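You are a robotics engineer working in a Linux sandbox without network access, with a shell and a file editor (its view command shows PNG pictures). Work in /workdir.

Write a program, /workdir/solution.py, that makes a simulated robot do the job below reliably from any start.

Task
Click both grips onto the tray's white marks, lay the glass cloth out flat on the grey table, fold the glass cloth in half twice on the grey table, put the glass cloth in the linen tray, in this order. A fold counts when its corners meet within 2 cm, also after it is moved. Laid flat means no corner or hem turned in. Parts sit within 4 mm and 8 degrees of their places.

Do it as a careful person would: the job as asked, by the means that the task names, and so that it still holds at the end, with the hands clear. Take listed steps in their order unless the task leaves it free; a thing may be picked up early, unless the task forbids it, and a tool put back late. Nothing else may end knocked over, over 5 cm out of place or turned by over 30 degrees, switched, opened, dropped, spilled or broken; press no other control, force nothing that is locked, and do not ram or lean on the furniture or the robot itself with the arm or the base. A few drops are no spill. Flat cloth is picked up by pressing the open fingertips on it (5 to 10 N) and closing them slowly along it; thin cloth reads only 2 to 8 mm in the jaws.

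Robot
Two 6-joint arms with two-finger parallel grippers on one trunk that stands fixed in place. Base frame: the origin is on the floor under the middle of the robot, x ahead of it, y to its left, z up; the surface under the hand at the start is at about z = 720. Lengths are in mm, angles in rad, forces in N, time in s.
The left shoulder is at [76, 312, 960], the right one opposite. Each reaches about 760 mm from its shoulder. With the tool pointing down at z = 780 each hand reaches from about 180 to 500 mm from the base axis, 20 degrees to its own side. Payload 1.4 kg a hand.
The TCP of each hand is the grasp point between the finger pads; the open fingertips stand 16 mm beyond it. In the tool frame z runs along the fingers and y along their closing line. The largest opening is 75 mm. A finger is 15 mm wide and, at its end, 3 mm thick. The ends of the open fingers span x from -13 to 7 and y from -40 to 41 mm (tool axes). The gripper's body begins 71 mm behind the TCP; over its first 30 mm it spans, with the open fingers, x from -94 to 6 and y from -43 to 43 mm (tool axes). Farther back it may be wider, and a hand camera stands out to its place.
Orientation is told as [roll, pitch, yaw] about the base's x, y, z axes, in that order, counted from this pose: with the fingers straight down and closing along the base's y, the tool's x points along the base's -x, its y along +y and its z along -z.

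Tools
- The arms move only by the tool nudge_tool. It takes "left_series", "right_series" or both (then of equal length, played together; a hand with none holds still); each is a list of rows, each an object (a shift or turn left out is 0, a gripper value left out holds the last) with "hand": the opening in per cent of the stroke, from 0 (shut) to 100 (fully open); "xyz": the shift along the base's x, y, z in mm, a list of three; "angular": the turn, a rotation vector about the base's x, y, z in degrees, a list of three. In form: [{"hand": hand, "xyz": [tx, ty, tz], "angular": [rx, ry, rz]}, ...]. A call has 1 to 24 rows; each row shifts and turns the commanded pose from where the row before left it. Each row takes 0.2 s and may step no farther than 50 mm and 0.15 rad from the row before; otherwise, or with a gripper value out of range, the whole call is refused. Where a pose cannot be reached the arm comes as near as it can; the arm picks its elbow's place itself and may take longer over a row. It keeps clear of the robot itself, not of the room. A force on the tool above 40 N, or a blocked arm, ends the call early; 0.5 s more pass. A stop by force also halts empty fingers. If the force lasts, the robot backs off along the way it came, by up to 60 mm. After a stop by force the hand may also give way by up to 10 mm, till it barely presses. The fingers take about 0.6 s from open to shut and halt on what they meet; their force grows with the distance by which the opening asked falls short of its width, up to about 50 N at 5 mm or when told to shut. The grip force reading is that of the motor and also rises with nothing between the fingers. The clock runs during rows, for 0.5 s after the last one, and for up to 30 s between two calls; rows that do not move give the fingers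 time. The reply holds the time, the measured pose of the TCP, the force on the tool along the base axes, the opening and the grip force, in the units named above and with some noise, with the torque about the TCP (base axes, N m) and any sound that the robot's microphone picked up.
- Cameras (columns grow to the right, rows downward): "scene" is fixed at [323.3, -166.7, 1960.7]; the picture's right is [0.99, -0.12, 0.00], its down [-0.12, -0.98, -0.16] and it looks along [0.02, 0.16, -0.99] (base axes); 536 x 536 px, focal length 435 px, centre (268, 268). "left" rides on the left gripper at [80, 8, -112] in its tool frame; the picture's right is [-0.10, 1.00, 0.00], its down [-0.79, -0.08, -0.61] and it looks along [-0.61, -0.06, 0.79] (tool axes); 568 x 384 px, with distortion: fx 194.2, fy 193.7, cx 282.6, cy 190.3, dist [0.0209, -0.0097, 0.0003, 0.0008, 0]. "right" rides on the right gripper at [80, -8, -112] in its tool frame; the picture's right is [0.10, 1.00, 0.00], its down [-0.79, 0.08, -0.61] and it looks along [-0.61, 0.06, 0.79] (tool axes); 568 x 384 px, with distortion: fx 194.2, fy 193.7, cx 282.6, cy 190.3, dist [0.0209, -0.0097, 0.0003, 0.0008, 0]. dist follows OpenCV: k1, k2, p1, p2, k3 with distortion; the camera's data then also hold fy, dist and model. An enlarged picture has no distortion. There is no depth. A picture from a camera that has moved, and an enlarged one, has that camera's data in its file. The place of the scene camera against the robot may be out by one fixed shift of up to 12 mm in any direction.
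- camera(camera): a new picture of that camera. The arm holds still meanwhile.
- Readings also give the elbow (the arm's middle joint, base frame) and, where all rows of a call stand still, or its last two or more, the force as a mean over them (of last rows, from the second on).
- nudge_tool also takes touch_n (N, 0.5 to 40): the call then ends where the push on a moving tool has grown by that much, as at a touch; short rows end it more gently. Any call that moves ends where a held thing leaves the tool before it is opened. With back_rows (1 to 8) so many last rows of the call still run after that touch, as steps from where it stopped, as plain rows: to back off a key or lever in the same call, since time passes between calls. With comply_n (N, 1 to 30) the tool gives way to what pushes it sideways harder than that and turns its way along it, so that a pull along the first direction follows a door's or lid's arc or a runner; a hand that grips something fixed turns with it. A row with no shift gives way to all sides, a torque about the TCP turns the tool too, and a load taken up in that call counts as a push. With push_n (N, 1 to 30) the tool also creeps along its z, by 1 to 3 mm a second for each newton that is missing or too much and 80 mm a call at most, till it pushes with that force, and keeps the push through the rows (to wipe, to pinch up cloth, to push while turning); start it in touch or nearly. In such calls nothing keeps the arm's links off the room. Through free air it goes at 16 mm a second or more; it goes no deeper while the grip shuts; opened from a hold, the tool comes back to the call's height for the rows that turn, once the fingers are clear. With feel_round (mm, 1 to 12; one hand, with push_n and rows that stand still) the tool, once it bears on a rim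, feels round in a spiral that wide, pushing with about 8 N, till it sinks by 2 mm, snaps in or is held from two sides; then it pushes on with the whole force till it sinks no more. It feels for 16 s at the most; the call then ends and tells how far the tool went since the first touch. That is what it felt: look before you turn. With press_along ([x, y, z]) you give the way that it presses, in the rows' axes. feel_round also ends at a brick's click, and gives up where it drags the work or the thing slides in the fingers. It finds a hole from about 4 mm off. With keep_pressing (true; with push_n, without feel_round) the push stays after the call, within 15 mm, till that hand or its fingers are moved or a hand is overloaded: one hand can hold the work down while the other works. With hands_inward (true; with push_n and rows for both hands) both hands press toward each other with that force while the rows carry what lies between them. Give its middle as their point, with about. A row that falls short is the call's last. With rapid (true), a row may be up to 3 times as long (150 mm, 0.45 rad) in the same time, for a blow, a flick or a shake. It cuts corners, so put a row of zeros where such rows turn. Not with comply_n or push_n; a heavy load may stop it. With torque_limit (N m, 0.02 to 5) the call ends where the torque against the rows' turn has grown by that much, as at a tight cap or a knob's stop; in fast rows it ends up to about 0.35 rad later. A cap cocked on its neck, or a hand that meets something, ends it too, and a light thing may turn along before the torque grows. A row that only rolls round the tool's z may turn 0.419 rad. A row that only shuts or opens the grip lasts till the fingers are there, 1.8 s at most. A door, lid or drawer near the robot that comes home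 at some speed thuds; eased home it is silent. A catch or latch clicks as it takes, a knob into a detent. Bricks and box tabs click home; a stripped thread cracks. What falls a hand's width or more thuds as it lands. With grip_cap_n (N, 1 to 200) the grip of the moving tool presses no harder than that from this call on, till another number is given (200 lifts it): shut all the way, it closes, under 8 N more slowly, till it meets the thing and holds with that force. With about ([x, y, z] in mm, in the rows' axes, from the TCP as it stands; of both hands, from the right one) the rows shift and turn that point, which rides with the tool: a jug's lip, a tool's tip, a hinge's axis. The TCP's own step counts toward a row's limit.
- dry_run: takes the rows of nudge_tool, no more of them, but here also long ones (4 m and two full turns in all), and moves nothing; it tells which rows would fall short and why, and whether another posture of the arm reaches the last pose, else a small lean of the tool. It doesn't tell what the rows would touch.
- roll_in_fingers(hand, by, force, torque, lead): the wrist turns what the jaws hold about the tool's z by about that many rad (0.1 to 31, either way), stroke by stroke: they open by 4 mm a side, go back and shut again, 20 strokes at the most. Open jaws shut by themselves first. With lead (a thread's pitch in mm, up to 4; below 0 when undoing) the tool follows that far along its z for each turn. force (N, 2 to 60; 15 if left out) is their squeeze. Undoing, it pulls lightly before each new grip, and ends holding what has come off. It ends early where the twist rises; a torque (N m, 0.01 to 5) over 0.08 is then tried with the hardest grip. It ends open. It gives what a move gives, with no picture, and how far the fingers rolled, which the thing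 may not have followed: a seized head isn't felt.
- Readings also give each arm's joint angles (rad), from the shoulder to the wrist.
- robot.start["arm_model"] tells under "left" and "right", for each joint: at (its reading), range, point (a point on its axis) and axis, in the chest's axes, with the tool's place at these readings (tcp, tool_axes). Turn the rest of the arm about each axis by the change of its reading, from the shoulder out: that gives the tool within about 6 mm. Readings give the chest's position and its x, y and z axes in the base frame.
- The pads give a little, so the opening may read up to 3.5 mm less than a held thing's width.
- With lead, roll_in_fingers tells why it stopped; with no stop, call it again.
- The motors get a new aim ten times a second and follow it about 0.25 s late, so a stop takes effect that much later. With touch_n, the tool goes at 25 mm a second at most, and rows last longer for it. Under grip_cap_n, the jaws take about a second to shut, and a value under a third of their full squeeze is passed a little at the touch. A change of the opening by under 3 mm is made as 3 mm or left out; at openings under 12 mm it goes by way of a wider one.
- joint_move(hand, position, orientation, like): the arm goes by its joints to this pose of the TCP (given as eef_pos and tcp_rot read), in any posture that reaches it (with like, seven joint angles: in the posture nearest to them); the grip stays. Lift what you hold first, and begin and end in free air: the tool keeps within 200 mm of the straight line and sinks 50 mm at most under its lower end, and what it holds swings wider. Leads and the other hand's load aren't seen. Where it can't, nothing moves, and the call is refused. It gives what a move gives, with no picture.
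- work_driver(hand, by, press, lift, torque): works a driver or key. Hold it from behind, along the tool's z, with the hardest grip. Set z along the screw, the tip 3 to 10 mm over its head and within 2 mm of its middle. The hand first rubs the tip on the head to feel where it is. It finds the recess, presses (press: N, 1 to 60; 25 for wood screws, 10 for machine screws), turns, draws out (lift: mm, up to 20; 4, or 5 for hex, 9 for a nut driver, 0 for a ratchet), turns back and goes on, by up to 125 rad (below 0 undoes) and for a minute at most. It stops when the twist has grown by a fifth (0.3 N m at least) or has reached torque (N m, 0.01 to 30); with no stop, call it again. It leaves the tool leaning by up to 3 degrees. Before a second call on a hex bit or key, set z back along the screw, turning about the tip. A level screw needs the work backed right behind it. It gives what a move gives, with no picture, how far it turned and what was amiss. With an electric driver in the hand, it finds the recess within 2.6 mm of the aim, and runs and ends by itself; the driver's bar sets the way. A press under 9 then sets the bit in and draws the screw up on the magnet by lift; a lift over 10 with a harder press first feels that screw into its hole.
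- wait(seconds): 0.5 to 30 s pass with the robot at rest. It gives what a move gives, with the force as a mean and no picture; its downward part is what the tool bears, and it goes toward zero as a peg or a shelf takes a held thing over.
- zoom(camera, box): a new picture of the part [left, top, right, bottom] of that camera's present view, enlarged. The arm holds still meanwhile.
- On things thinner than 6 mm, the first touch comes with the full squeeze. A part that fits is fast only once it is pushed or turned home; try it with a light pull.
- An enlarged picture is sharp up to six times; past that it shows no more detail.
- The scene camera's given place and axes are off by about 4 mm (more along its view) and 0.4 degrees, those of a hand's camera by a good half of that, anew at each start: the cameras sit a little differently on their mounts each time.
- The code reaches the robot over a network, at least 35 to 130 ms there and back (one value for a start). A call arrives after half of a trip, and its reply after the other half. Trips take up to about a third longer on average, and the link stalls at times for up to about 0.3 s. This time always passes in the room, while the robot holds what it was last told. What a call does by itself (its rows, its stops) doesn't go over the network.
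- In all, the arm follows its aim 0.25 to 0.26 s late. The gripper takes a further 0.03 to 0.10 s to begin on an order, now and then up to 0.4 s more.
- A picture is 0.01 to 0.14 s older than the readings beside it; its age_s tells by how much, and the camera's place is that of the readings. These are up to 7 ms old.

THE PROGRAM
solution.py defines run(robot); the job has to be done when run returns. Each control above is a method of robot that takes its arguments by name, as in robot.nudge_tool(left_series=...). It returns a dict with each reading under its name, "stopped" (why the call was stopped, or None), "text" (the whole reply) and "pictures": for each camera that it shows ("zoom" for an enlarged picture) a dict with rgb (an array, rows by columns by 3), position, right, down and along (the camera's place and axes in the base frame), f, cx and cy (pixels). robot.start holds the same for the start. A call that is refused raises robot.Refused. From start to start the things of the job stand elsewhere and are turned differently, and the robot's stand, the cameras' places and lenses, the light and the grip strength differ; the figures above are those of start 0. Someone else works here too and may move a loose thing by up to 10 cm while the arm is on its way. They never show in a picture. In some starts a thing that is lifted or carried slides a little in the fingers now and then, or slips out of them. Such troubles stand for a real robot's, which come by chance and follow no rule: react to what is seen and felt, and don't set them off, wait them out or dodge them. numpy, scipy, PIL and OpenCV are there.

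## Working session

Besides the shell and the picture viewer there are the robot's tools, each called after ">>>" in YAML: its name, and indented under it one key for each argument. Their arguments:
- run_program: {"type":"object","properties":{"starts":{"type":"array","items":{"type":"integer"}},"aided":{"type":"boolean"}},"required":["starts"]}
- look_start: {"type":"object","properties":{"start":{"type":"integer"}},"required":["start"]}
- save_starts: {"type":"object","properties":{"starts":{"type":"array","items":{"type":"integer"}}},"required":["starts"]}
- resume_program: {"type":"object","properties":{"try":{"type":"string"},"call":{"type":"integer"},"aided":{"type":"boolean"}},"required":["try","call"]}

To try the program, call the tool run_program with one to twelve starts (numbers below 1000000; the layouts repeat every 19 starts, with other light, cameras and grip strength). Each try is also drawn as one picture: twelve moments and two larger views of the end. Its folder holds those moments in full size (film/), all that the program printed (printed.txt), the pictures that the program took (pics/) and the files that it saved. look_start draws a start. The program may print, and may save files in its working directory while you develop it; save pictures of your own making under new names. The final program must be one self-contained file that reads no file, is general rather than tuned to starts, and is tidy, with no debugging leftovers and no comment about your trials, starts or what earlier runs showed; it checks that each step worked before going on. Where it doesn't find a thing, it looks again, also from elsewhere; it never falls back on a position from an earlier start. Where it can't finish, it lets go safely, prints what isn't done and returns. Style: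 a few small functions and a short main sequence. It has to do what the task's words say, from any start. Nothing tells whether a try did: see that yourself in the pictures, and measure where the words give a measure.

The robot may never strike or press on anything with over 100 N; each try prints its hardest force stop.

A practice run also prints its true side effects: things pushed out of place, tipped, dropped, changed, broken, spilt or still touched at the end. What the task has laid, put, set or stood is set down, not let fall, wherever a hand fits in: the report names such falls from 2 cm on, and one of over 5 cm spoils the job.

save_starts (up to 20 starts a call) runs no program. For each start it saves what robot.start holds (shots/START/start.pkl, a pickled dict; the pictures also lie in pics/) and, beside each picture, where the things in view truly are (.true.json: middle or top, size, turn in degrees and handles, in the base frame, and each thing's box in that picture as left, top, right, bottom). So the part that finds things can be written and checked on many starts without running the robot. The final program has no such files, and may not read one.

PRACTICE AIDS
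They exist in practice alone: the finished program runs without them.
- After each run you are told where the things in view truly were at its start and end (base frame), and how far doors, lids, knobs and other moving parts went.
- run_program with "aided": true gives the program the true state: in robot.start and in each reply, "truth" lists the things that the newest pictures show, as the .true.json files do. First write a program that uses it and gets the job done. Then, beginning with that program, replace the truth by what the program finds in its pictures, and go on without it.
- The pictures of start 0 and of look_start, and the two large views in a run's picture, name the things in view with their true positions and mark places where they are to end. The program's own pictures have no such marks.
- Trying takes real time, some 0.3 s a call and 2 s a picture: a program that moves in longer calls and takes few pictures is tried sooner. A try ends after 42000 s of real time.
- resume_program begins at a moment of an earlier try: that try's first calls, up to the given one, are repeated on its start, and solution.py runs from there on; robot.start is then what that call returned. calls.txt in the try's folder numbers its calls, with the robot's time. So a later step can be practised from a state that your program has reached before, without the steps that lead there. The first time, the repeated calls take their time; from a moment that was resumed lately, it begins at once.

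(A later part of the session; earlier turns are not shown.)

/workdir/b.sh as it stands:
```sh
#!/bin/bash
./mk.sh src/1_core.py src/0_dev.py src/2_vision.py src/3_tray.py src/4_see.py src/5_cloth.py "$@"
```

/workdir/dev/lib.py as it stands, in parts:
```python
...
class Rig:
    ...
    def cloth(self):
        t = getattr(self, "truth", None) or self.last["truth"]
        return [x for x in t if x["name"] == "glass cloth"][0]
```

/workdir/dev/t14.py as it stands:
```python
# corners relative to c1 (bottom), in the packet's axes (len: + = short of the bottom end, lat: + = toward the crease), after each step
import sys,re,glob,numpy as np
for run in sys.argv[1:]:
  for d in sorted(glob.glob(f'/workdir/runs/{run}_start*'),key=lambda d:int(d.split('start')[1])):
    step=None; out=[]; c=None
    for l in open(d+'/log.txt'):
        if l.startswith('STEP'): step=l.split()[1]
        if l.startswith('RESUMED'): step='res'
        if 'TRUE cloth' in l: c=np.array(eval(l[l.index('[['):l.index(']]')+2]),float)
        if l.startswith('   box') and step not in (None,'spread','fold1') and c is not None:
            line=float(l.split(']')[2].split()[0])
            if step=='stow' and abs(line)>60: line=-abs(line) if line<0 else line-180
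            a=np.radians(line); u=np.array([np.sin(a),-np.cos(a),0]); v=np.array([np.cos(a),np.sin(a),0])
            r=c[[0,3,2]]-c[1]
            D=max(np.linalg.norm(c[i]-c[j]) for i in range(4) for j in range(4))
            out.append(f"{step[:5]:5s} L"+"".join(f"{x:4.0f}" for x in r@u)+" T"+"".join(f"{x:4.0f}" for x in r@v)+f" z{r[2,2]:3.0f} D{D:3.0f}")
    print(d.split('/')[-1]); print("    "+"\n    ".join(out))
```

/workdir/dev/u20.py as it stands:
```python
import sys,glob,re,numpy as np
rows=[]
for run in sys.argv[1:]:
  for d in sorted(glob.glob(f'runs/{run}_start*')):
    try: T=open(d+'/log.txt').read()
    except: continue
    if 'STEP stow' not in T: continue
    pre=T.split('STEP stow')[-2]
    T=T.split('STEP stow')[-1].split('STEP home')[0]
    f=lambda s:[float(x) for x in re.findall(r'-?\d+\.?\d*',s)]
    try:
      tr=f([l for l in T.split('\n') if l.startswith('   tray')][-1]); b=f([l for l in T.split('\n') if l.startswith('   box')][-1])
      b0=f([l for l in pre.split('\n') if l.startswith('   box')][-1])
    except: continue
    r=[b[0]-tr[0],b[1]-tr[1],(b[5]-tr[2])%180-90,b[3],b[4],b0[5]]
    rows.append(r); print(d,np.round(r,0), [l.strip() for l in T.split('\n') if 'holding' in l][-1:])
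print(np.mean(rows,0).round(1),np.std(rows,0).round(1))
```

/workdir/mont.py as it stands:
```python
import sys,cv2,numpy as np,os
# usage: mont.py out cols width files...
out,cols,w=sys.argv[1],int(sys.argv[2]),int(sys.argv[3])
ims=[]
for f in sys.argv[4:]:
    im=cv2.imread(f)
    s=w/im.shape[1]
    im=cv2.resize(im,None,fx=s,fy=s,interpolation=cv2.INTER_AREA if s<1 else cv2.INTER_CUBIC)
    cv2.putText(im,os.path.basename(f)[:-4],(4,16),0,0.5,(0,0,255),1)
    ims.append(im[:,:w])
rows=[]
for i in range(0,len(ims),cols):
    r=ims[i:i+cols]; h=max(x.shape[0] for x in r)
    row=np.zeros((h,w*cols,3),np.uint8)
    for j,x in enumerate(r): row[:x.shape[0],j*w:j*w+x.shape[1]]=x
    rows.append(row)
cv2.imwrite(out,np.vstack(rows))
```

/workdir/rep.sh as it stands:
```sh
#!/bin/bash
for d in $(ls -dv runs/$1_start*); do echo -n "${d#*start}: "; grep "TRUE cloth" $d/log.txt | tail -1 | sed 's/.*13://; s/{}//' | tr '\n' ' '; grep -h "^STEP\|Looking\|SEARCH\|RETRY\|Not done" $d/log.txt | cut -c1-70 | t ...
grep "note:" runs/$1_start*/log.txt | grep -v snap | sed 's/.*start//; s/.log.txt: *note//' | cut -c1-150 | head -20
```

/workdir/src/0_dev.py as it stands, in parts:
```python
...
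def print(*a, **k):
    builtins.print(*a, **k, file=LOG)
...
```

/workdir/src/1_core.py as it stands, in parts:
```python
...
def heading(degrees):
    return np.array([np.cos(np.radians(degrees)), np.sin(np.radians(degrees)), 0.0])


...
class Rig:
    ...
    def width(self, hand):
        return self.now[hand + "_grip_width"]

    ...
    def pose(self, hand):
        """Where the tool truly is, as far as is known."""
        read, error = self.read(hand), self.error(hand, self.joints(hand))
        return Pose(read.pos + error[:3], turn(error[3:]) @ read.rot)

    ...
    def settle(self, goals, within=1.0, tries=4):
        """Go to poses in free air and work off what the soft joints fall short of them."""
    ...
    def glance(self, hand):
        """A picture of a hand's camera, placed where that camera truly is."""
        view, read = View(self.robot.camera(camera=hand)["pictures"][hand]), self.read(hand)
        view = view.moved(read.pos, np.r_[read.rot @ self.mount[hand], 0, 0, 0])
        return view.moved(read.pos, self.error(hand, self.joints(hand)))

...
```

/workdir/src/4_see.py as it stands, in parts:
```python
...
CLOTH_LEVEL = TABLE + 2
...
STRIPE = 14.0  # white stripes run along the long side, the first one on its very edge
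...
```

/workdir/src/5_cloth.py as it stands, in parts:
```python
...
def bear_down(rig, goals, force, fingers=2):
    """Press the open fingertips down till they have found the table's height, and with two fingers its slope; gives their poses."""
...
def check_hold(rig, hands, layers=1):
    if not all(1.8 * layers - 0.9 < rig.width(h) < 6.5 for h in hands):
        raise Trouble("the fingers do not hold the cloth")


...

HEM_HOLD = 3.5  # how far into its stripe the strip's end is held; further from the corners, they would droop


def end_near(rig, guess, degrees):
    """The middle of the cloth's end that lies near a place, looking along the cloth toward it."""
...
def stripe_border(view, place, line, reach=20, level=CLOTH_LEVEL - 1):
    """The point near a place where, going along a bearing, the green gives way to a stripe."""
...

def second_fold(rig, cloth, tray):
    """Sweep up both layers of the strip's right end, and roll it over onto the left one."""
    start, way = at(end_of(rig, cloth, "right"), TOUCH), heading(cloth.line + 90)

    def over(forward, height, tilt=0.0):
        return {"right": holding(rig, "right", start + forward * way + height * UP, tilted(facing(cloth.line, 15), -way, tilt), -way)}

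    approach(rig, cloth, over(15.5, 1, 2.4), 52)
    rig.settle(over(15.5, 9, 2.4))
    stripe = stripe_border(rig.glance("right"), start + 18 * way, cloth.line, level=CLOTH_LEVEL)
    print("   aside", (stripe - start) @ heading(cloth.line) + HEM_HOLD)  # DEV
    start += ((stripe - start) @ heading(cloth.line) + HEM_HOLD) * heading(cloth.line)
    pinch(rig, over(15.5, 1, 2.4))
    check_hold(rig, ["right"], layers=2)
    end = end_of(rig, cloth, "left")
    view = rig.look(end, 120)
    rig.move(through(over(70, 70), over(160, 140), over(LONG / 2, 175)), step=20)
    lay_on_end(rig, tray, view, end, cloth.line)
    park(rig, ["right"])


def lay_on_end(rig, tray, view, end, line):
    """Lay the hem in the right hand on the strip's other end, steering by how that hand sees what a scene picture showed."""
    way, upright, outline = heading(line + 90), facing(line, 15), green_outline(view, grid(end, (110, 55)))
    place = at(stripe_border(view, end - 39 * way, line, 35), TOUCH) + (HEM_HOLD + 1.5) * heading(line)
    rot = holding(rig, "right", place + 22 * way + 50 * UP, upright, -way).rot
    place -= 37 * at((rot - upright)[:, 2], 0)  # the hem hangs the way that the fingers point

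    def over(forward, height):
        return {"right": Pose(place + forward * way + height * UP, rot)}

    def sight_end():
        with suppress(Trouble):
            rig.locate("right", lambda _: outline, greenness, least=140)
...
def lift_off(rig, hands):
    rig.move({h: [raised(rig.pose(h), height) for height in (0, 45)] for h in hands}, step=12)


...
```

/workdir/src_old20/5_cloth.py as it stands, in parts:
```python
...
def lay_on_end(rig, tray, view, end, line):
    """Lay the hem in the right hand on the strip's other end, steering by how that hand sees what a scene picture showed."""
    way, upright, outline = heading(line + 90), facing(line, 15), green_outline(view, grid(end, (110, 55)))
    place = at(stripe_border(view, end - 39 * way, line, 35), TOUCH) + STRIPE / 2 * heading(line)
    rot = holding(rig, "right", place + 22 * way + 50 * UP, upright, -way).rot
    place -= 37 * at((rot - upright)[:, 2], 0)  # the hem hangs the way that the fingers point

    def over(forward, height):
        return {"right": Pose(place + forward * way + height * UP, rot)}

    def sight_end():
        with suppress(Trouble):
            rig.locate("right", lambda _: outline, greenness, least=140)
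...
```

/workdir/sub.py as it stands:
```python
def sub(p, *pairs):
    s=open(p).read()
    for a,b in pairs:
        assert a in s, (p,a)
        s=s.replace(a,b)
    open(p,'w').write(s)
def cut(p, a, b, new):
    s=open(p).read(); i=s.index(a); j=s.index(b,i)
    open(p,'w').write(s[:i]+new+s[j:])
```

```bash
cd /workdir; ./rep.sh 197; python3 dev/u23.py 197; python3 dev/t14.py 197 | paste -s -d' ' | sed 's/197_start/\n/g' | tr -s ' '; python3 dev/u20.py 197 | cut -c1-60; sed -n '/STEP fold1/,$p' runs/197_start156/log.txt | grep -v "locate\|STATE\|holding\|tray \[" | cut -c1-190 | head -120
```

```text
147:  [4.9 5.4 4.1 3.2 7.  3.7]  spread spread fold1 fold2 uncurl slide stow home 
156:  [ 4.9 24.8 36.4 50.9 23.9 49. ]  spread spread fold1 fold2 Looking again: the fingers do not hold the cloth. fold2 unroll unroll uncurl slide stow home 
157:  [ 8.1 10.2  6.8  3.   9.   9.4]  spread spread fold1 fold2 uncurl slide stow home 
158:  [ 2.2 11.   5.4  7.1 10.7  7.3]  spread spread fold1 fold2 uncurl slide stow home 
159:  [ 9.7  7.8  3.7  7.8  7.  10. ]  spread spread fold1 fold2 uncurl slide stow home 
160:  [ 8.1 11.   6.3  1.7  7.1  8.4]  spread spread fold1 fold2 uncurl slide stow home 
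161:  [7.3 6.4 3.5 2.2 5.4 7. ]  spread spread fold1 fold2 unroll uncurl slide stow home 
162:  [ 8.1 12.1  5.2  5.   6.8 12.7]  spread spread fold1 fold2 unroll uncurl slide stow home 
163:  [ 5.7 13.6 11.9  5.9  9.7 11. ]  spread spread fold1 fold2 uncurl slide stow home 
164:  [ 8.6 11.   4.4  3.6  6.2 11.1]  spread spread fold1 fold2 uncurl slide stow home 
165:  [ 5.7 10.5  8.6  5.2 11.7  4.2]  spread spread spread fold1 fold2 uncurl slide stow home 
522:  [ 5.4 11.5 11.2  3.  14.1  3.7]  spread spread fold1 fold2 uncurl slide stow home 
161: 322.7 ["left hand out of reach, approached as far as the arm can: row 1 (row 1: the arm can't take that pose from this posture; short by 11.0 mm 
163: 388.9 ['stopped in row 6 (left hand): the held thing left the tool; the commanded pose is now the measured one']
522: 81.1 ['left hand out of reach, approached as far as the arm can: row 2 (row 2: joint 4 at its end (1 is at the shoulder); short by 9.0 mm and 0.0
 -3.7 197_start159 px 29 drift 2.7 rolled  16 max 10  T3  10 T2   3
 -0.9 197_start160 px 30 drift 1.0 rolled   9 max 11  T3   5 T2   0
  1.4 197_start161 px 30 drift 1.3 rolled  62 max 7  T3   4 T2   2
  4.6 197_start164 px 31 drift 2.2 rolled  11 max 11  T3   1 T2  -3
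  4.8 197_start522 px 31 drift 2.2 rolled  13 max 14  T3   3 T2   8
  5.0 197_start157 px 30 drift 2.1 rolled  16 max 10  T3   0 T2  -1
  5.7 197_start158 px 30 drift 2.2 rolled  16 max 11  T3  -3 T2  -5
  6.0 197_start162 px 29 drift 3.5 rolled  72 max 13  T3  -3 T2  -8
  6.7 197_start163 px 30 drift 2.5 rolled  31 max 14  T3   4 T2  -5
  7.3 197_start147 px 28 drift 1.7 rolled  20 max 7  T3   2 T2   0
  7.6 197_start156 px 30 drift 0.9 rolled  90 max 51  T3  21 T2 -13
 25.9 197_start165 px 64 drift 1.9 rolled   7 max 12  T3   7 T2   4

147 fold2 L -4 0 2 T -6 -2 1 z 7 D 10 uncur L -6 -3 -1 T -5 -3 -0 z 5 D 8 slide L -5 -4 -3 T -5 -2 0 z 5 D 10 stow L -2 -1 1 T -5 -3 0 z 5 D 7 
156 fold2 L -4 491 493 T -7 -8 -3 z 0 D497 fold2 L -3 41 84 T -8 6 16 z 9 D 90 unrol L -3 27 41 T -6 8 -12 z 35 D 55 unrol L -4 15 2 T -7 11 -13 z 4 D 27 uncur L -3 15 -0 T -7 13 -13 z 2 D 30 slide L -3 14 -1 T -6 12 -11 z 5 D 28 stow L -1 48 18 T -5 -1 -18 z 0 D 50 
157 fold2 L -5 -2 3 T -7 -7 0 z 5 D 11 uncur L -5 -2 2 T -7 -7 -1 z 5 D 10 slide L -5 -3 -1 T -7 -7 -2 z 7 D 11 stow L -2 -0 6 T -7 -10 -8 z 4 D 11 
158 fold2 L -4 -2 2 T -7 -9 -4 z 5 D 9 uncur L -6 -3 -2 T -6 -9 -5 z 4 D 10 slide L -5 -3 -6 T -6 -9 -5 z 7 D 10 stow L -1 -0 4 T -1 -8 -9 z 4 D 11 
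159 fold2 L -5 -9 -6 T -8 3 6 z 10 D 16 uncur L -6 -12 -10 T -9 1 3 z 4 D 13 slide L -6 -10 -10 T -8 2 4 z 0 D 13 stow L -3 -8 -6 T -9 -4 -3 z 4 D 10 
160 fold2 L -6 -5 -4 T -5 -0 -0 z 5 D 8 uncur L -6 -11 -14 T -6 -1 0 z 7 D 16 slide L -8 -12 -16 T -6 -1 -1 z 5 D 17 stow L -5 -6 -4 T -6 -5 -5 z 9 D 11 
161 fold2 L -3 25 53 T -7 -0 7 z 9 D 58 unrol L -2 -10 -10 T -8 -4 3 z 4 D 14 uncur L -3 -13 -15 T -8 -4 2 z 3 D 16 slide L -5 -14 -16 T -8 -3 3 z 0 D 16 stow L -2 -2 0 T -8 -6 -4 z 5 D 8 
162 fold2 L -4 42 66 T -10 -8 5 z 22 D 75 unrol L -3 -2 2 T -10 -12 -7 z 5 D 12 uncur L -6 -4 -2 T -9 -12 -8 z 4 D 13 slide L -5 -5 -4 T -9 -11 -7 z 4 D 12 stow L 1 3 6 T -8 -13 -10 z 3 D 14 
163 fold2 L -4 -9 3 T -7 -2 -5 z 5 D 13 uncur L -4 -4 -0 T -7 -3 -5 z 4 D 8 slide L -3 -5 -4 T -7 -3 -5 z 10 D 12 stow L -3 -7 4 T -6 -9 -15 z 5 D 16 
164 fold2 L -5 -3 1 T -8 -7 -2 z 5 D 9 uncur L -5 -5 -8 T -8 -7 -3 z 4 D 9 slide L -4 -6 -7 T -8 -7 -4 z 1 D 9 stow L -2 -1 2 T -8 -13 -12 z 4 D 13 
165 fold2 L -4 -8 -6 T -7 -0 4 z 5 D 12 uncur L -2 -13 -11 T -7 0 4 z 8 D 15 slide L -3 -14 -13 T -6 1 5 z 7 D 16 stow L -2 -3 2 T -5 -2 1 z 10 D 11 
522 fold2 L -5 -6 -4 T -7 -5 9 z 5 D 16 uncur L -5 2 2 T -7 -4 8 z 5 D 17 slide L -4 -2 -3 T -6 -3 9 z 8 D 18 stow L -2 -1 5 T -5 -3 5 z 10 D 15
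runs/197_start147 [  4.   1.  -3. 253. 160.   2.] ['holding 
runs/197_start156 [ 21.   3.  -3. 251. 181.   0.] ['holding 
runs/197_start157 [  4. -13.  -0. 250. 166.   1.] ['holding 
runs/197_start158 [ 33.  -0.   2. 248. 159.  -0.] ['holding 
runs/197_start159 [ -4.   4.   1. 250. 156.   2.] ['holding 
runs/197_start160 [  6.   6.   1. 251. 157.   5.] ['holding 
runs/197_start161 [ 12.  -5.  -1. 250. 158.   0.] ['holding 
runs/197_start162 [  8.  -0.   4. 249. 158.   2.] ['holding 
runs/197_start163 [  9.   3.  -3. 253. 172.   1.] ['holding 
runs/197_start164 [  7.   3.   0. 251. 158.   1.] ['holding 
runs/197_start165 [ 32.   5.  -2. 254. 159.   1.] ['holding 
runs/197_start522 [ 18.  -2.  -3. 249. 156.   0.] ['holding 
[ 12.5   0.3  -0.5 250.8 161.7   1.3] [10.8  4.9  2.2  1.7  
STEP fold1
   ends -0.1 [array([-2.6, -6.1,  0. ]), array([-3.4,  3.1,  0. ])]
      end [-5 -3 -3 -2 -2 -2 -2  0  1  1  1  2  3]
      end [-4 -3 -2 -2 -2 -2 -2 -2 -2 -1 -1  0  0]
      felt [(np.float64(3.4), np.float64(1.07))] [10.0] [array([-0.6, -0.9, -0.3])]
      felt [(np.float64(0.8), np.float64(0.55))] [12.5] [array([ 0.3, -0.2, -0.1])]
   peek pressed [[453, 112, 736]] c0 [300 123 721] 0-3 [  0 492  -1] 1-2 [  0 488   1] 0-1 [-332   10   -1] 3-2 [-332    6    1]
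   peek gathered [[455, 110, 736]] c0 [319 130 721] 0-3 [ 20 497  -1] 1-2 [-12 495   0] 0-1 [-301   10    0] 3-2 [-333    8    1]
      shut [array([ 3.2, -0.9,  2.9])]
   peek pinched [2.4] [[454, 111, 758]] c0 [317 130 721] 0-3 [ 18 497  -1] 1-2 [-22 494   0] 0-1 [-294    8    0] 3-2 [-334    5    1]
      lopsided left 65.3 -53.0
      felt [(np.float64(-0.0), np.float64(-0.17))] [13.0] [array([-0.3,  0.2,  0. ])]
   peek pressed [[454, -343, 737]] c0 [318 130 721] 0-3 [ 20 497  -1] 1-2 [-22 494   0] 0-1 [-293    8    0] 3-2 [-335    5    1]
   peek gathered [[451, -344, 736]] c0 [317 129 721] 0-3 [  7 499  -1] 1-2 [ -3 496   0] 0-1 [-294   10    0] 3-2 [-304    7    1]
      shut [array([ 0.5, -0.2,  2.2])]
   peek pinched [2.2] [[453, -343, 756]] c0 [317 127 721] 0-3 [  3 498  -1] 1-2 [  0 495   0] 0-1 [-294    9    0] 3-2 [-297    6    1]
      lopsided right 64.0 -52.5
   peek hang [[265, 117, 907], [264, -348, 918]] c0 [264 117 735] 0-3 [-16 491 -18] 1-2 [ -3 490 -15] 0-1 [-21   4  -3] 3-2 [-8  3  0]
   peek touch [[377, 115, 869], [376, -348, 880]] c0 [313 115 721] 0-3 [-28 494  -1] 1-2 [-14 492   0] 0-1 [-16   4   0] 3-2 [-2  2  1]
   TRUE cloth [[358, 122, 723], [365, 118, 721], [362, -376, 721], [359, -374, 723]] 0.51 732.0 01,12,23,30,02,13: [  8.3 494.    4.1 496.  498.  492. ] {}
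   box [ 435.2 -115.7  722. ] [496.1 157.6] 0.3 folds 1 edge 433.61140294179154
STEP fold2
      end [ 0  0 -1 -2 -2 -2 -2 -2 -2 -2]
   aside -1.4999999999999813
      felt [(np.float64(1.0), np.float64(0.34))] [12.1] [array([-1.5,  0.2, -0.1])]
   peek pressed [[433, -346, 737]] c0 [358 122 723] 0-3 [  0 495   0] 1-2 [  4 494   0] 0-1 [-7  4  2] 3-2 [-3  3  2]
   peek gathered [[433, -342, 738]] c0 [357 113 723] 0-3 [ -8 496   1] 1-2 [ -1 495   0] 0-1 [-8  4  2] 3-2 [-1  3  1]
      shut [array([2. , 2.3, 2.7])]
   peek pinched [6.5] [[433, -344, 758]] c0 [358 112 723] 0-3 [-13 495   0] 1-2 [ -8 493   0] 0-1 [-7  4  2] 3-2 [-2  2  2]
Looking again: the fingers do not hold the cloth.
   TRUE cloth [[358, 112, 723], [365, 108, 721], [362, -385, 721], [357, -383, 724]] 0.51 731.0 01,12,23,30,02,13: [  8.3 493.    6.2 495.  497.  491.1] {}
   box [ 435.5 -126.   722. ] [496. 157.] 0.0 folds 2 edge 433.61140294179154
   rolled 3.0
STEP fold2
      end [-2 -1 -2 -3 -3 -3 -3 -2 -2 -1]
   aside 2.5
      felt [(np.float64(1.1), np.float64(-0.03))] [15.3] [array([-0.1, -1.1, -0.1])]
   peek pressed [[438, -358, 737]] c0 [358 112 723] 0-3 [  1 495  -1] 1-2 [  3 493   0] 0-1 [-7  4  2] 3-2 [-5  2  3]
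   peek gathered [[439, -353, 738]] c0 [359 100 723] 0-3 [ -6 496   1] 1-2 [ -1 495   0] 0-1 [-7  4  2] 3-2 [-2  3  1]
      shut [array([0.9, 1.7, 2.7])]
   peek pinched [4.9] [[436, -356, 756]] c0 [360  84 723] 0-3 [-11 485 -13] 1-2 [ -8 486  -5] 0-1 [-7  3  2] 3-2 [-4  4 10]
      end [-38 -30 -30 -30 -30 -30 -29 -29 -29 -29 -42]
   LOOSE 206 300
   LOOSE 231 281
   rel [ -1.9 -70.9  76.3]
   rel [ -2.1 -38.4  58.9]
   rel [-1.8 -0.7 14.5]
   TRUE cloth [[360, 85, 723], [368, 82, 721], [382, -2, 730], [373, 41, 737]] 0.26 757.0 01,12,23,30,02,13: [ 8.8 85.6 44.5 48.  90.  44.3] {}
   box [428.8 -28.2 722. ] [247.4 170.3] -1.5 folds 2 edge 433.61140294179154
   rolled 90.25
STEP unroll
      end [-17  -1  -2  -2  -2 -35  -3  -3  -3]
   LOOSE 575 671
      felt [(np.float64(9.8), np.float64(-0.33))] [6.7] [array([-0.9, -3.3, -0.8])]
      felt [(np.float64(1.5), np.float64(0.59))] [8.1] [array([-1. , -2.7, -0.2])]
   peek pinned [[402, -22, 741]] c0 [361  85 723] 0-3 [-11  44 -11] 1-2 [-1 85 -6] 0-1 [-7  3  2] 3-2 [ 3 44  7]
   peek stroked [[403, -3, 741]] c0 [358  73 722] 0-3 [-23  30 -19] 1-2 [ -1  55 -26] 0-1 [-7  4  1] 3-2 [15 29 -6]
   TRUE cloth [[358, 72, 723], [364, 69, 721], [353, 28, 756], [373, 42, 740]] 0.26 756.0 01,12,23,30,02,13: [ 7.  55.  29.2 37.6 55.2 34.2] {}
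   box [425.6 -39.7 722. ] [246.7 181.1] 1.5 folds 2 edge 433.61140294179154
   rolled 59.0
STEP unroll
      end [ -4  -3  -3  -2   0  -2  -2  -1   0   0 -35]
   LOOSE 277 450
      felt [(np.float64(13.3), np.float64(-1.38))] [3.2] [array([-7. , -1.9, -0.8])]
      felt [(np.float64(1.7), np.float64(-0.04))] [5.5] [array([ 0.5, -1.1, -0.2])]
   peek pinned [[393, -1, 741]] c0 [358  73 723] 0-3 [-14  32 -17] 1-2 [ 12  44 -34] 0-1 [-6  4  2] 3-2 [ 20  16 -15]
   peek stroked [[391, 21, 741]] c0 [352  58 723] 0-3 [-18  19  -3] 1-2 [14  2 -6] 0-1 [-8  4  2] 3-2 [ 24 -13  -1]
   TRUE cloth [[352, 58, 723], [359, 54, 721], [346, 52, 725], [370, 39, 725]] 0.26 741.0 01,12,23,30,02,13: [ 8.3 13.7 27.3 26.2  8.7 19. ] {}
   box [423.1 -49.6 722. ] [248.5 178.3] 1.8 folds 2 edge 433.61140294179154
   rolled 14.0
STEP uncurl
      end [-3 -3 -3 -2  0 -9 -4 -5 -5 -4 -9]
   LOOSE 310 365
      felt [(np.float64(9.8), np.float64(-1.3))] [3.6] [array([-0.4, -4.7, -0.6])]
      felt [(np.float64(1.9), np.float64(-0.06))] [9.6] [array([ 0.4, -1.6, -0.4])]
   peek gathered [[365, 8, 739]] c0 [346  23 721] 0-3 [-25   3  -5] 1-2 [12  2 -4] 0-1 [-8 -1  1] 3-2 [29 -2  2]
   peek up [[365, 13, 783]] c0 [344  47 723] 0-3 [-21  16  -2] 1-2 [13  1 -2] 0-1 [-7  2  2] 3-2 [ 27 -13   2]
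   TRUE cloth [[344, 47, 723], [351, 45, 721], [338, 44, 723], [365, 31, 725]] 0.26 742.0 01,12,23,30,02,13: [ 7.5 13.2 30.  26.5  6.7 20.2] {}
   box [421.1 -49.1 722. ] [248.  176.7] 4.4 folds 3 edge 433.61140294179154
   rolled 11.0
STEP slide
      end [-28  -3  -3  -1   0  -8  -7  -8  -9 -10 -13]
      end [ -2  -1  -1  -1   0  -1  -1  -3  -4  -6 -12]
   LOOSE 267 415
   miss [7.6 6.7 0. ]
      end [10 13 13 13 12  8  7  5  3  1 -4]
   seen [7.6 8.  0. ]
   miss [4.8 0.3 0. ]
      end [  4   6   6   6   5   1   2  -1  -2  -4 -11]
   seen [4.8 2.  0. ]
   peek slid [[340, 388, 732]] c0 [276 443 715] 0-3 [-19  17 -10] 1-2 [11 -1 -6] 0-1 [-6  3  0] 3-2 [ 24 -15   4]
   TRUE cloth [[276, 443, 714], [282, 440, 714], [271, 441, 719], [294, 426, 724]] 0.25 742.0 01,12,23,30,02,13: [ 6.7 12.1 27.9 26.7  7.3 21. ] {}
   box [342.8 338.7 722. ] [248.8 176.2] 0.5 folds 3 edge 433.61140294179154
   rolled 6.0
STEP stow
   lean 10
   LOOSE 40 147
   peek under [[333, 431, 727]] c0 [276 443 714] 0-3 [-18  17 -10] 1-2 [11 -1 -5] 0-1 [-6  3  0] 3-2 [ 23 -15   5]
   peek up [[335, 429, 763]] c0 [278 447 728] 0-3 [-17  20   1] 1-2 [12  0 -1] 0-1 [-5  4  3] 3-2 [ 24 -16   1]
   peek shut 4.1 [[332, 448, 743]] c0 [285 449 737] 0-3 [ -3  36 -11] 1-2 [14 19 -2] 0-1 [-5  4  3] 3-2 [ 12 -13  12]
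   peek hang [[489, 306, 984]] c0 [490 363 985] 0-3 [ 4  3 29] 1-2 [ 28 -17  -3] 0-1 [-5  7  1] 3-2 [ 19 -13 -31]
   peek low [[715, 303, 760]] c0 [721 366 767] 0-3 [ 8 11 19] 1-2 [ 36 -16   7] 0-1 [-10   8  -2] 3-2 [ 18 -19 -14]
   TRUE cloth [[796, 362, 728], [795, 357, 726], [778, 376, 726], [747, 361, 736]] 0.27 748.0 01,12,23,30,02,13: [ 5.5 25.5 35.9 49.7 22.9 49.2] {}
   box [653.6 306.4 722. ] [250.8 180.7] 86.0 folds 3 edge 433.61140294179154
   rolled 5.0
STEP home
   TRUE cloth [[545, 347, 728], [543, 343, 726], [525, 360, 726], [495, 342, 736]] 0.28 748.0 01,12,23,30,02,13: [ 4.9 24.8 36.4 50.9 23.9 49. ] {}
```

```bash
cd /workdir && for s in 159 160 161 164 522 157 158 162 163 147 156 165; do echo -n "$s: "; grep "fingers right" runs/197_start$s/log.txt | tr -s ' \n' ' ' | sed 's/fingers right//g; s/\([0-9]\.[0-9]\)[0-9]*/\1/g'; sed -n '/STEP fold2/,/peek pressed/p' runs/197_start$s/log.txt | grep "aside\|felt" | sed 's/np.float64//g; s/array//; s/\([0-9]\.[0-9]\)[0-9]*/\1/g' | tr -s ' \n' ' '; echo; done; F=""; for s in 159 160 161 164 522 157 158 162 163 147 156 165; do F="$F /tmp/p197_$s.png"; done; python3 mont.py m.png 4 400 $F
```

```text
159:   -2.7 1.0 5.0  -0.7 -0.9 5.1  aside -0.4 felt [((6.1), (0.8))] [13.6] [([-0.8, 1. , -0.6])] felt [((1.6), (0.7))] [16.9] [([ 1.6, 1.6, -0.4])] felt [((0.7), (0.4))] [18.5] [([ 0.7, 1.2, -0.2])] felt [((0.3), (0.3))] [18.2] [([ 0.4, 0.9, -0.1])] 
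160:   0.0 -1.1 5.0  0.2 0.6 4.9  aside -0.5 felt [((5.3), (0.5))] [12.5] [([ 0.1, 0.6, -0.5])] felt [((1.2), (0.4))] [15.4] [([ 1.1, 0.1, -0.3])] 
161:   -2.5 -0.2 4.8  0.2 -0.6 4.5  aside -2.2 felt [((3.0), (0.1))] [13.2] [([-1.8, -0.5, -0.3])] felt [((0.4), (0.0))] [13.9] [([ 0.2, -0.4, -0.1])] 
164:   -1.2 3.4 4.8  0.0 -0.0 4.3  aside 1.5 felt [((-0.2), (-0.0))] [17.0] [([-1.2, 0.5, 0. ])] 
522:   0.2 2.4 4.6  -0.5 0.3 4.4  aside -3.2 felt [((1.4), (0.0))] [13.5] [([-2.4, -0. , -0.1])] 
157:   0.7 -1.4 4.9  -0.2 0.3 4.8  aside -1.2 felt [((2.1), (0.4))] [14.1] [([ 0.7, 0.3, -0.2])] felt [((0.5), (0.0))] [15.0] [([ 0.5, 0.2, -0.1])] 
158:   -1.5 1.6 5.0  1.2 -0.0 4.7  aside -0.2 felt [((0.9), (0.4))] [14.2] [([ 0.1, 0.7, -0.1])] 
162:   1.2 4.2 4.6  -0.2 -0.0 4.4  aside 2.4 felt [((-0.7), (0.3))] [16.3] [([-1.2, 0.4, 0.1])] 
163:   -2.0 0.0 5.1  -0.2 -0.2 5.0  aside -0.4 felt [((0.3), (0.1))] [15.9] [([-0.7, -0.5, -0. ])] 
147:   -2.2 -1.0 4.6  -0.5 0.0 5.4  aside -1.9 felt [((-0.3), (-0.0))] [13.4] [([-1.2, -0.5, 0. ])] 
156:   1.0 1.2 4.8  0.2 -0.4 4.5  aside -1.4 felt [((1.0), (0.3))] [12.1] [([-1.5, 0.2, -0.1])] aside 2.5 felt [((1.1), (-0.0))] [15.3] [([-0.1, -1.1, -0.1])] 
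165:   0.7 -1.1 4.7  0.2 -0.0 4.4  aside -4.7 felt [((2.7), (0.3))] [11.2] [([-1.1, 0.4, -0.3])] felt [((0.5), (0.0))] [13.7] [([ 0.3, 0.6, -0.1])] 
```

View /workdir/m.png

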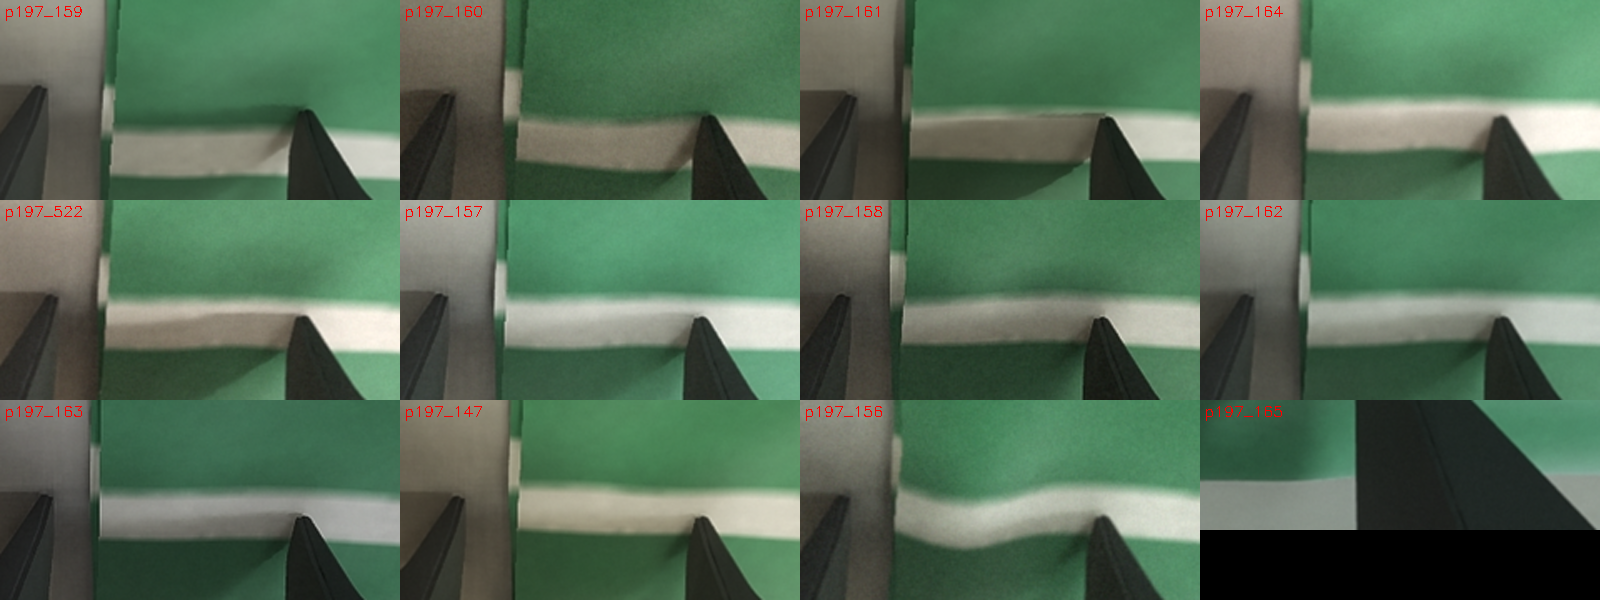

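```bash
cd /workdir && python3 - <<'E'
from sub import sub, cut
sub('src/5_cloth.py',
('''    rig.settle(over(15.5, 9, 2.4))
    stripe = stripe_border(rig.glance("right"), start + 18 * way, cloth.line, level=CLOTH_LEVEL)
    print("   aside", (stripe - start) @ heading(cloth.line) + HEM_HOLD)  # DEV
    start += ((stripe - start) @ heading(cloth.line) + HEM_HOLD) * heading(cloth.line)
''','''    start += shift_to_stripe(rig, over(15.5, 1, 2.4), cloth.line)
'''),
("TOUCH) + (HEM_HOLD + 1.5) * heading(line)\n    rot = holding","TOUCH) + STRIPE / 2 * heading(line)\n    rot = holding"),
('''HEM_HOLD = 3.5  # how far into its stripe the strip's end is held; further from the corners, they would droop


''',''),
('''def second_fold(rig, cloth, tray):''','''def shift_to_stripe(rig, goals, line):
    """Stand the right fingertips on the strip; gives the shift that brings them just onto its middle stripe."""
    bear_down(rig, goals, 12)
    place = rig.pose("right").pos
    border = stripe_border(rig.glance("right"), place, line, level=CLOTH_LEVEL)
    lift_off(rig, ["right"])
    print("   aside", (border - place) @ heading(line) + 3)  # DEV
    return ((border - place) @ heading(line) + 3) * heading(line)


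def second_fold(rig, cloth, tray):'''),
("< rig.width(h) < 6.5 for h in hands","< rig.width(h) < 8 for h in hands"))
E
./b.sh src/6_main.py; awk '/STEP spread/{n++} n==2' runs/197_start165/log.txt | grep -v "locate\|STATE\|holding\|tray \[" | sed 's/np.float64//g' | cut -c1-200 | tail -32;  ls runs/197_start165/d0[345]*_cloth.png; grep -B3 -A2 "note: 322" runs/197_start161/log.txt | cut -c1-200
```

```text
built
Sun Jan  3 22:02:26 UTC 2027
      felt [((1.2), (0.08))] [5.8] [array([ 0. , -0.5, -0.1])]
   near right [(0.9, [-2.4, 0.8], -30, 'right', True)]
   near right [(0.93, [-0.5, 1.7], -30, 'right', True)]
      felt [((0.2), (0.47))] [12.3] [array([ 2.6, -0.3, -0. ])]
      felt [((0.1), (0.4))] [11.2] [array([ 2. ,  0.8, -0. ])]
   peek pressed [[269, -243, 736]] c0 [373  74 721] 0-3 [ 99 337   1] 1-2 [107 137 -13] 0-1 [-170  133    0] 3-2 [-162  -67  -14]
   peek gathered [[268, -243, 736]] c0 [373  74 721] 0-3 [ 92 323   1] 1-2 [107 137 -12] 0-1 [-170  133    0] 3-2 [-155  -53  -13]
      shut [array([-0.2,  0.9,  1.5])]
   peek pinched [2.2] [[267, -243, 756]] c0 [373  74 721] 0-3 [ 87 314  -4] 1-2 [107 136 -12] 0-1 [-170  133    0] 3-2 [-150  -45   -8]
   near left [(0.89, [-0.3, -11.6], -9, 'left', True)]
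      felt [((-1.2), (-0.56))] [13.0] [array([-0.8, -1.5,  0. ])]
      felt [((-0.2), (-0.39))] [11.2] [array([ 0.4, -1.1,  0.1])]
   near left [(0.92, [-2.2, -6.3], -6, 'left', True)]
   near left [(0.89, [-1.2, 0.9], -6, 'left', True)]
      felt [((-0.1), (-0.41))] [15.3] [array([ 1.9, -0.2,  0.1])]
   peek pressed [[368, 32, 737]] c0 [373  75 721] 0-3 [ 79 300   0] 1-2 [107 136 -12] 0-1 [-170  134    0] 3-2 [-142  -30  -12]
   peek gathered [[370, 28, 737]] c0 [368  47 732] 0-3 [ 74 272  11] 1-2 [107 138 -12] 0-1 [-175  105   11] 3-2 [-142  -29  -12]
      shut [array([ 4.9, -3.7,  6.3])]
   peek pinched [2.0] [[367, 34, 754]] c0 [366  59 742] 0-3 [ 72 284  21] 1-2 [108 137 -12] 0-1 [-178  117   21] 3-2 [-142  -30  -12]
   span 430.0 413.9
   peek hang 712 294.0 [] c0 [ 724  172 1037] 0-3 [-40 419 -15] 1-2 [  5 469 -50] 0-1 [-33  15 282] 3-2 [ 12  65 247]
   peek over [[328, 151, 764], [326, -239, 764]] c0 [322 172 742] 0-3 [-27 427   3] 1-2 [-28 490   0] 0-1 [-324  -41   21] 3-2 [-325   22   18]
   peek down [[299, 157, 742], [296, -249, 741]] c0 [288 174 724] 0-3 [-28 434   3] 1-2 [-34 491   0] 0-1 [-327  -42    3] 3-2 [-333   15    0]
   peek opened [[298, 172, 736], [297, -260, 738]] c0 [285 213 721] 0-3 [-33 502   1] 1-2 [-30 481   0] 0-1 [-330   -3    0] 3-2 [-327  -24   -1]
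   TRUE cloth [[283, 207, 721], [615, 216, 721], [645, -265, 721], [314, -283, 722]] 0.98 727.0 01,12,23,30,02,13: [332.1 481.9 331.5 491.  594.8 582.8] {}
   box [461.7 -22.3 722. ] [492.6 319.3] 3.7 folds 0 edge 522.2302696216487
   shows [(0.92, [-13.4, -1.4], 3, 'left', True)]
   shows [(0.94, [-13.8, 3.6], 3, 'right', True)]
   shows [(0.98, [-8.5, -16.1], -176, 'right', False)]
   shows [(0.67, [-10.0, -4.1], -171, 'left', False)]
   shows []
   sides [487.6 575.2 328.9]
runs/197_start165/d041_cloth.png
runs/197_start165/d043_cloth.png
      holding left [415.   57.4 837.5] 7 0
      holding right [ 415.  -410.2  851.5] 7 0
      holding left [458.   57.4 798.5] 0 5
   note: 322.7 ["left hand out of reach, approached as far as the arm can: row 1 (row 1: the arm can't take that pose from this posture; short by 11.0 mm and 0.0 rad)"]
   tray [621.9 241.1] -0.83 [([628.0, 239.0, 740.0], -1.0)]
   TRUE cloth [[353, 69, 723], [361, 65, 721], [353, -429, 721], [348, -425, 724]] 0.51 734.0 01,12,23,30,02,13: [  9.2 494.1   7.1 494.  498.  490.2] {}
```

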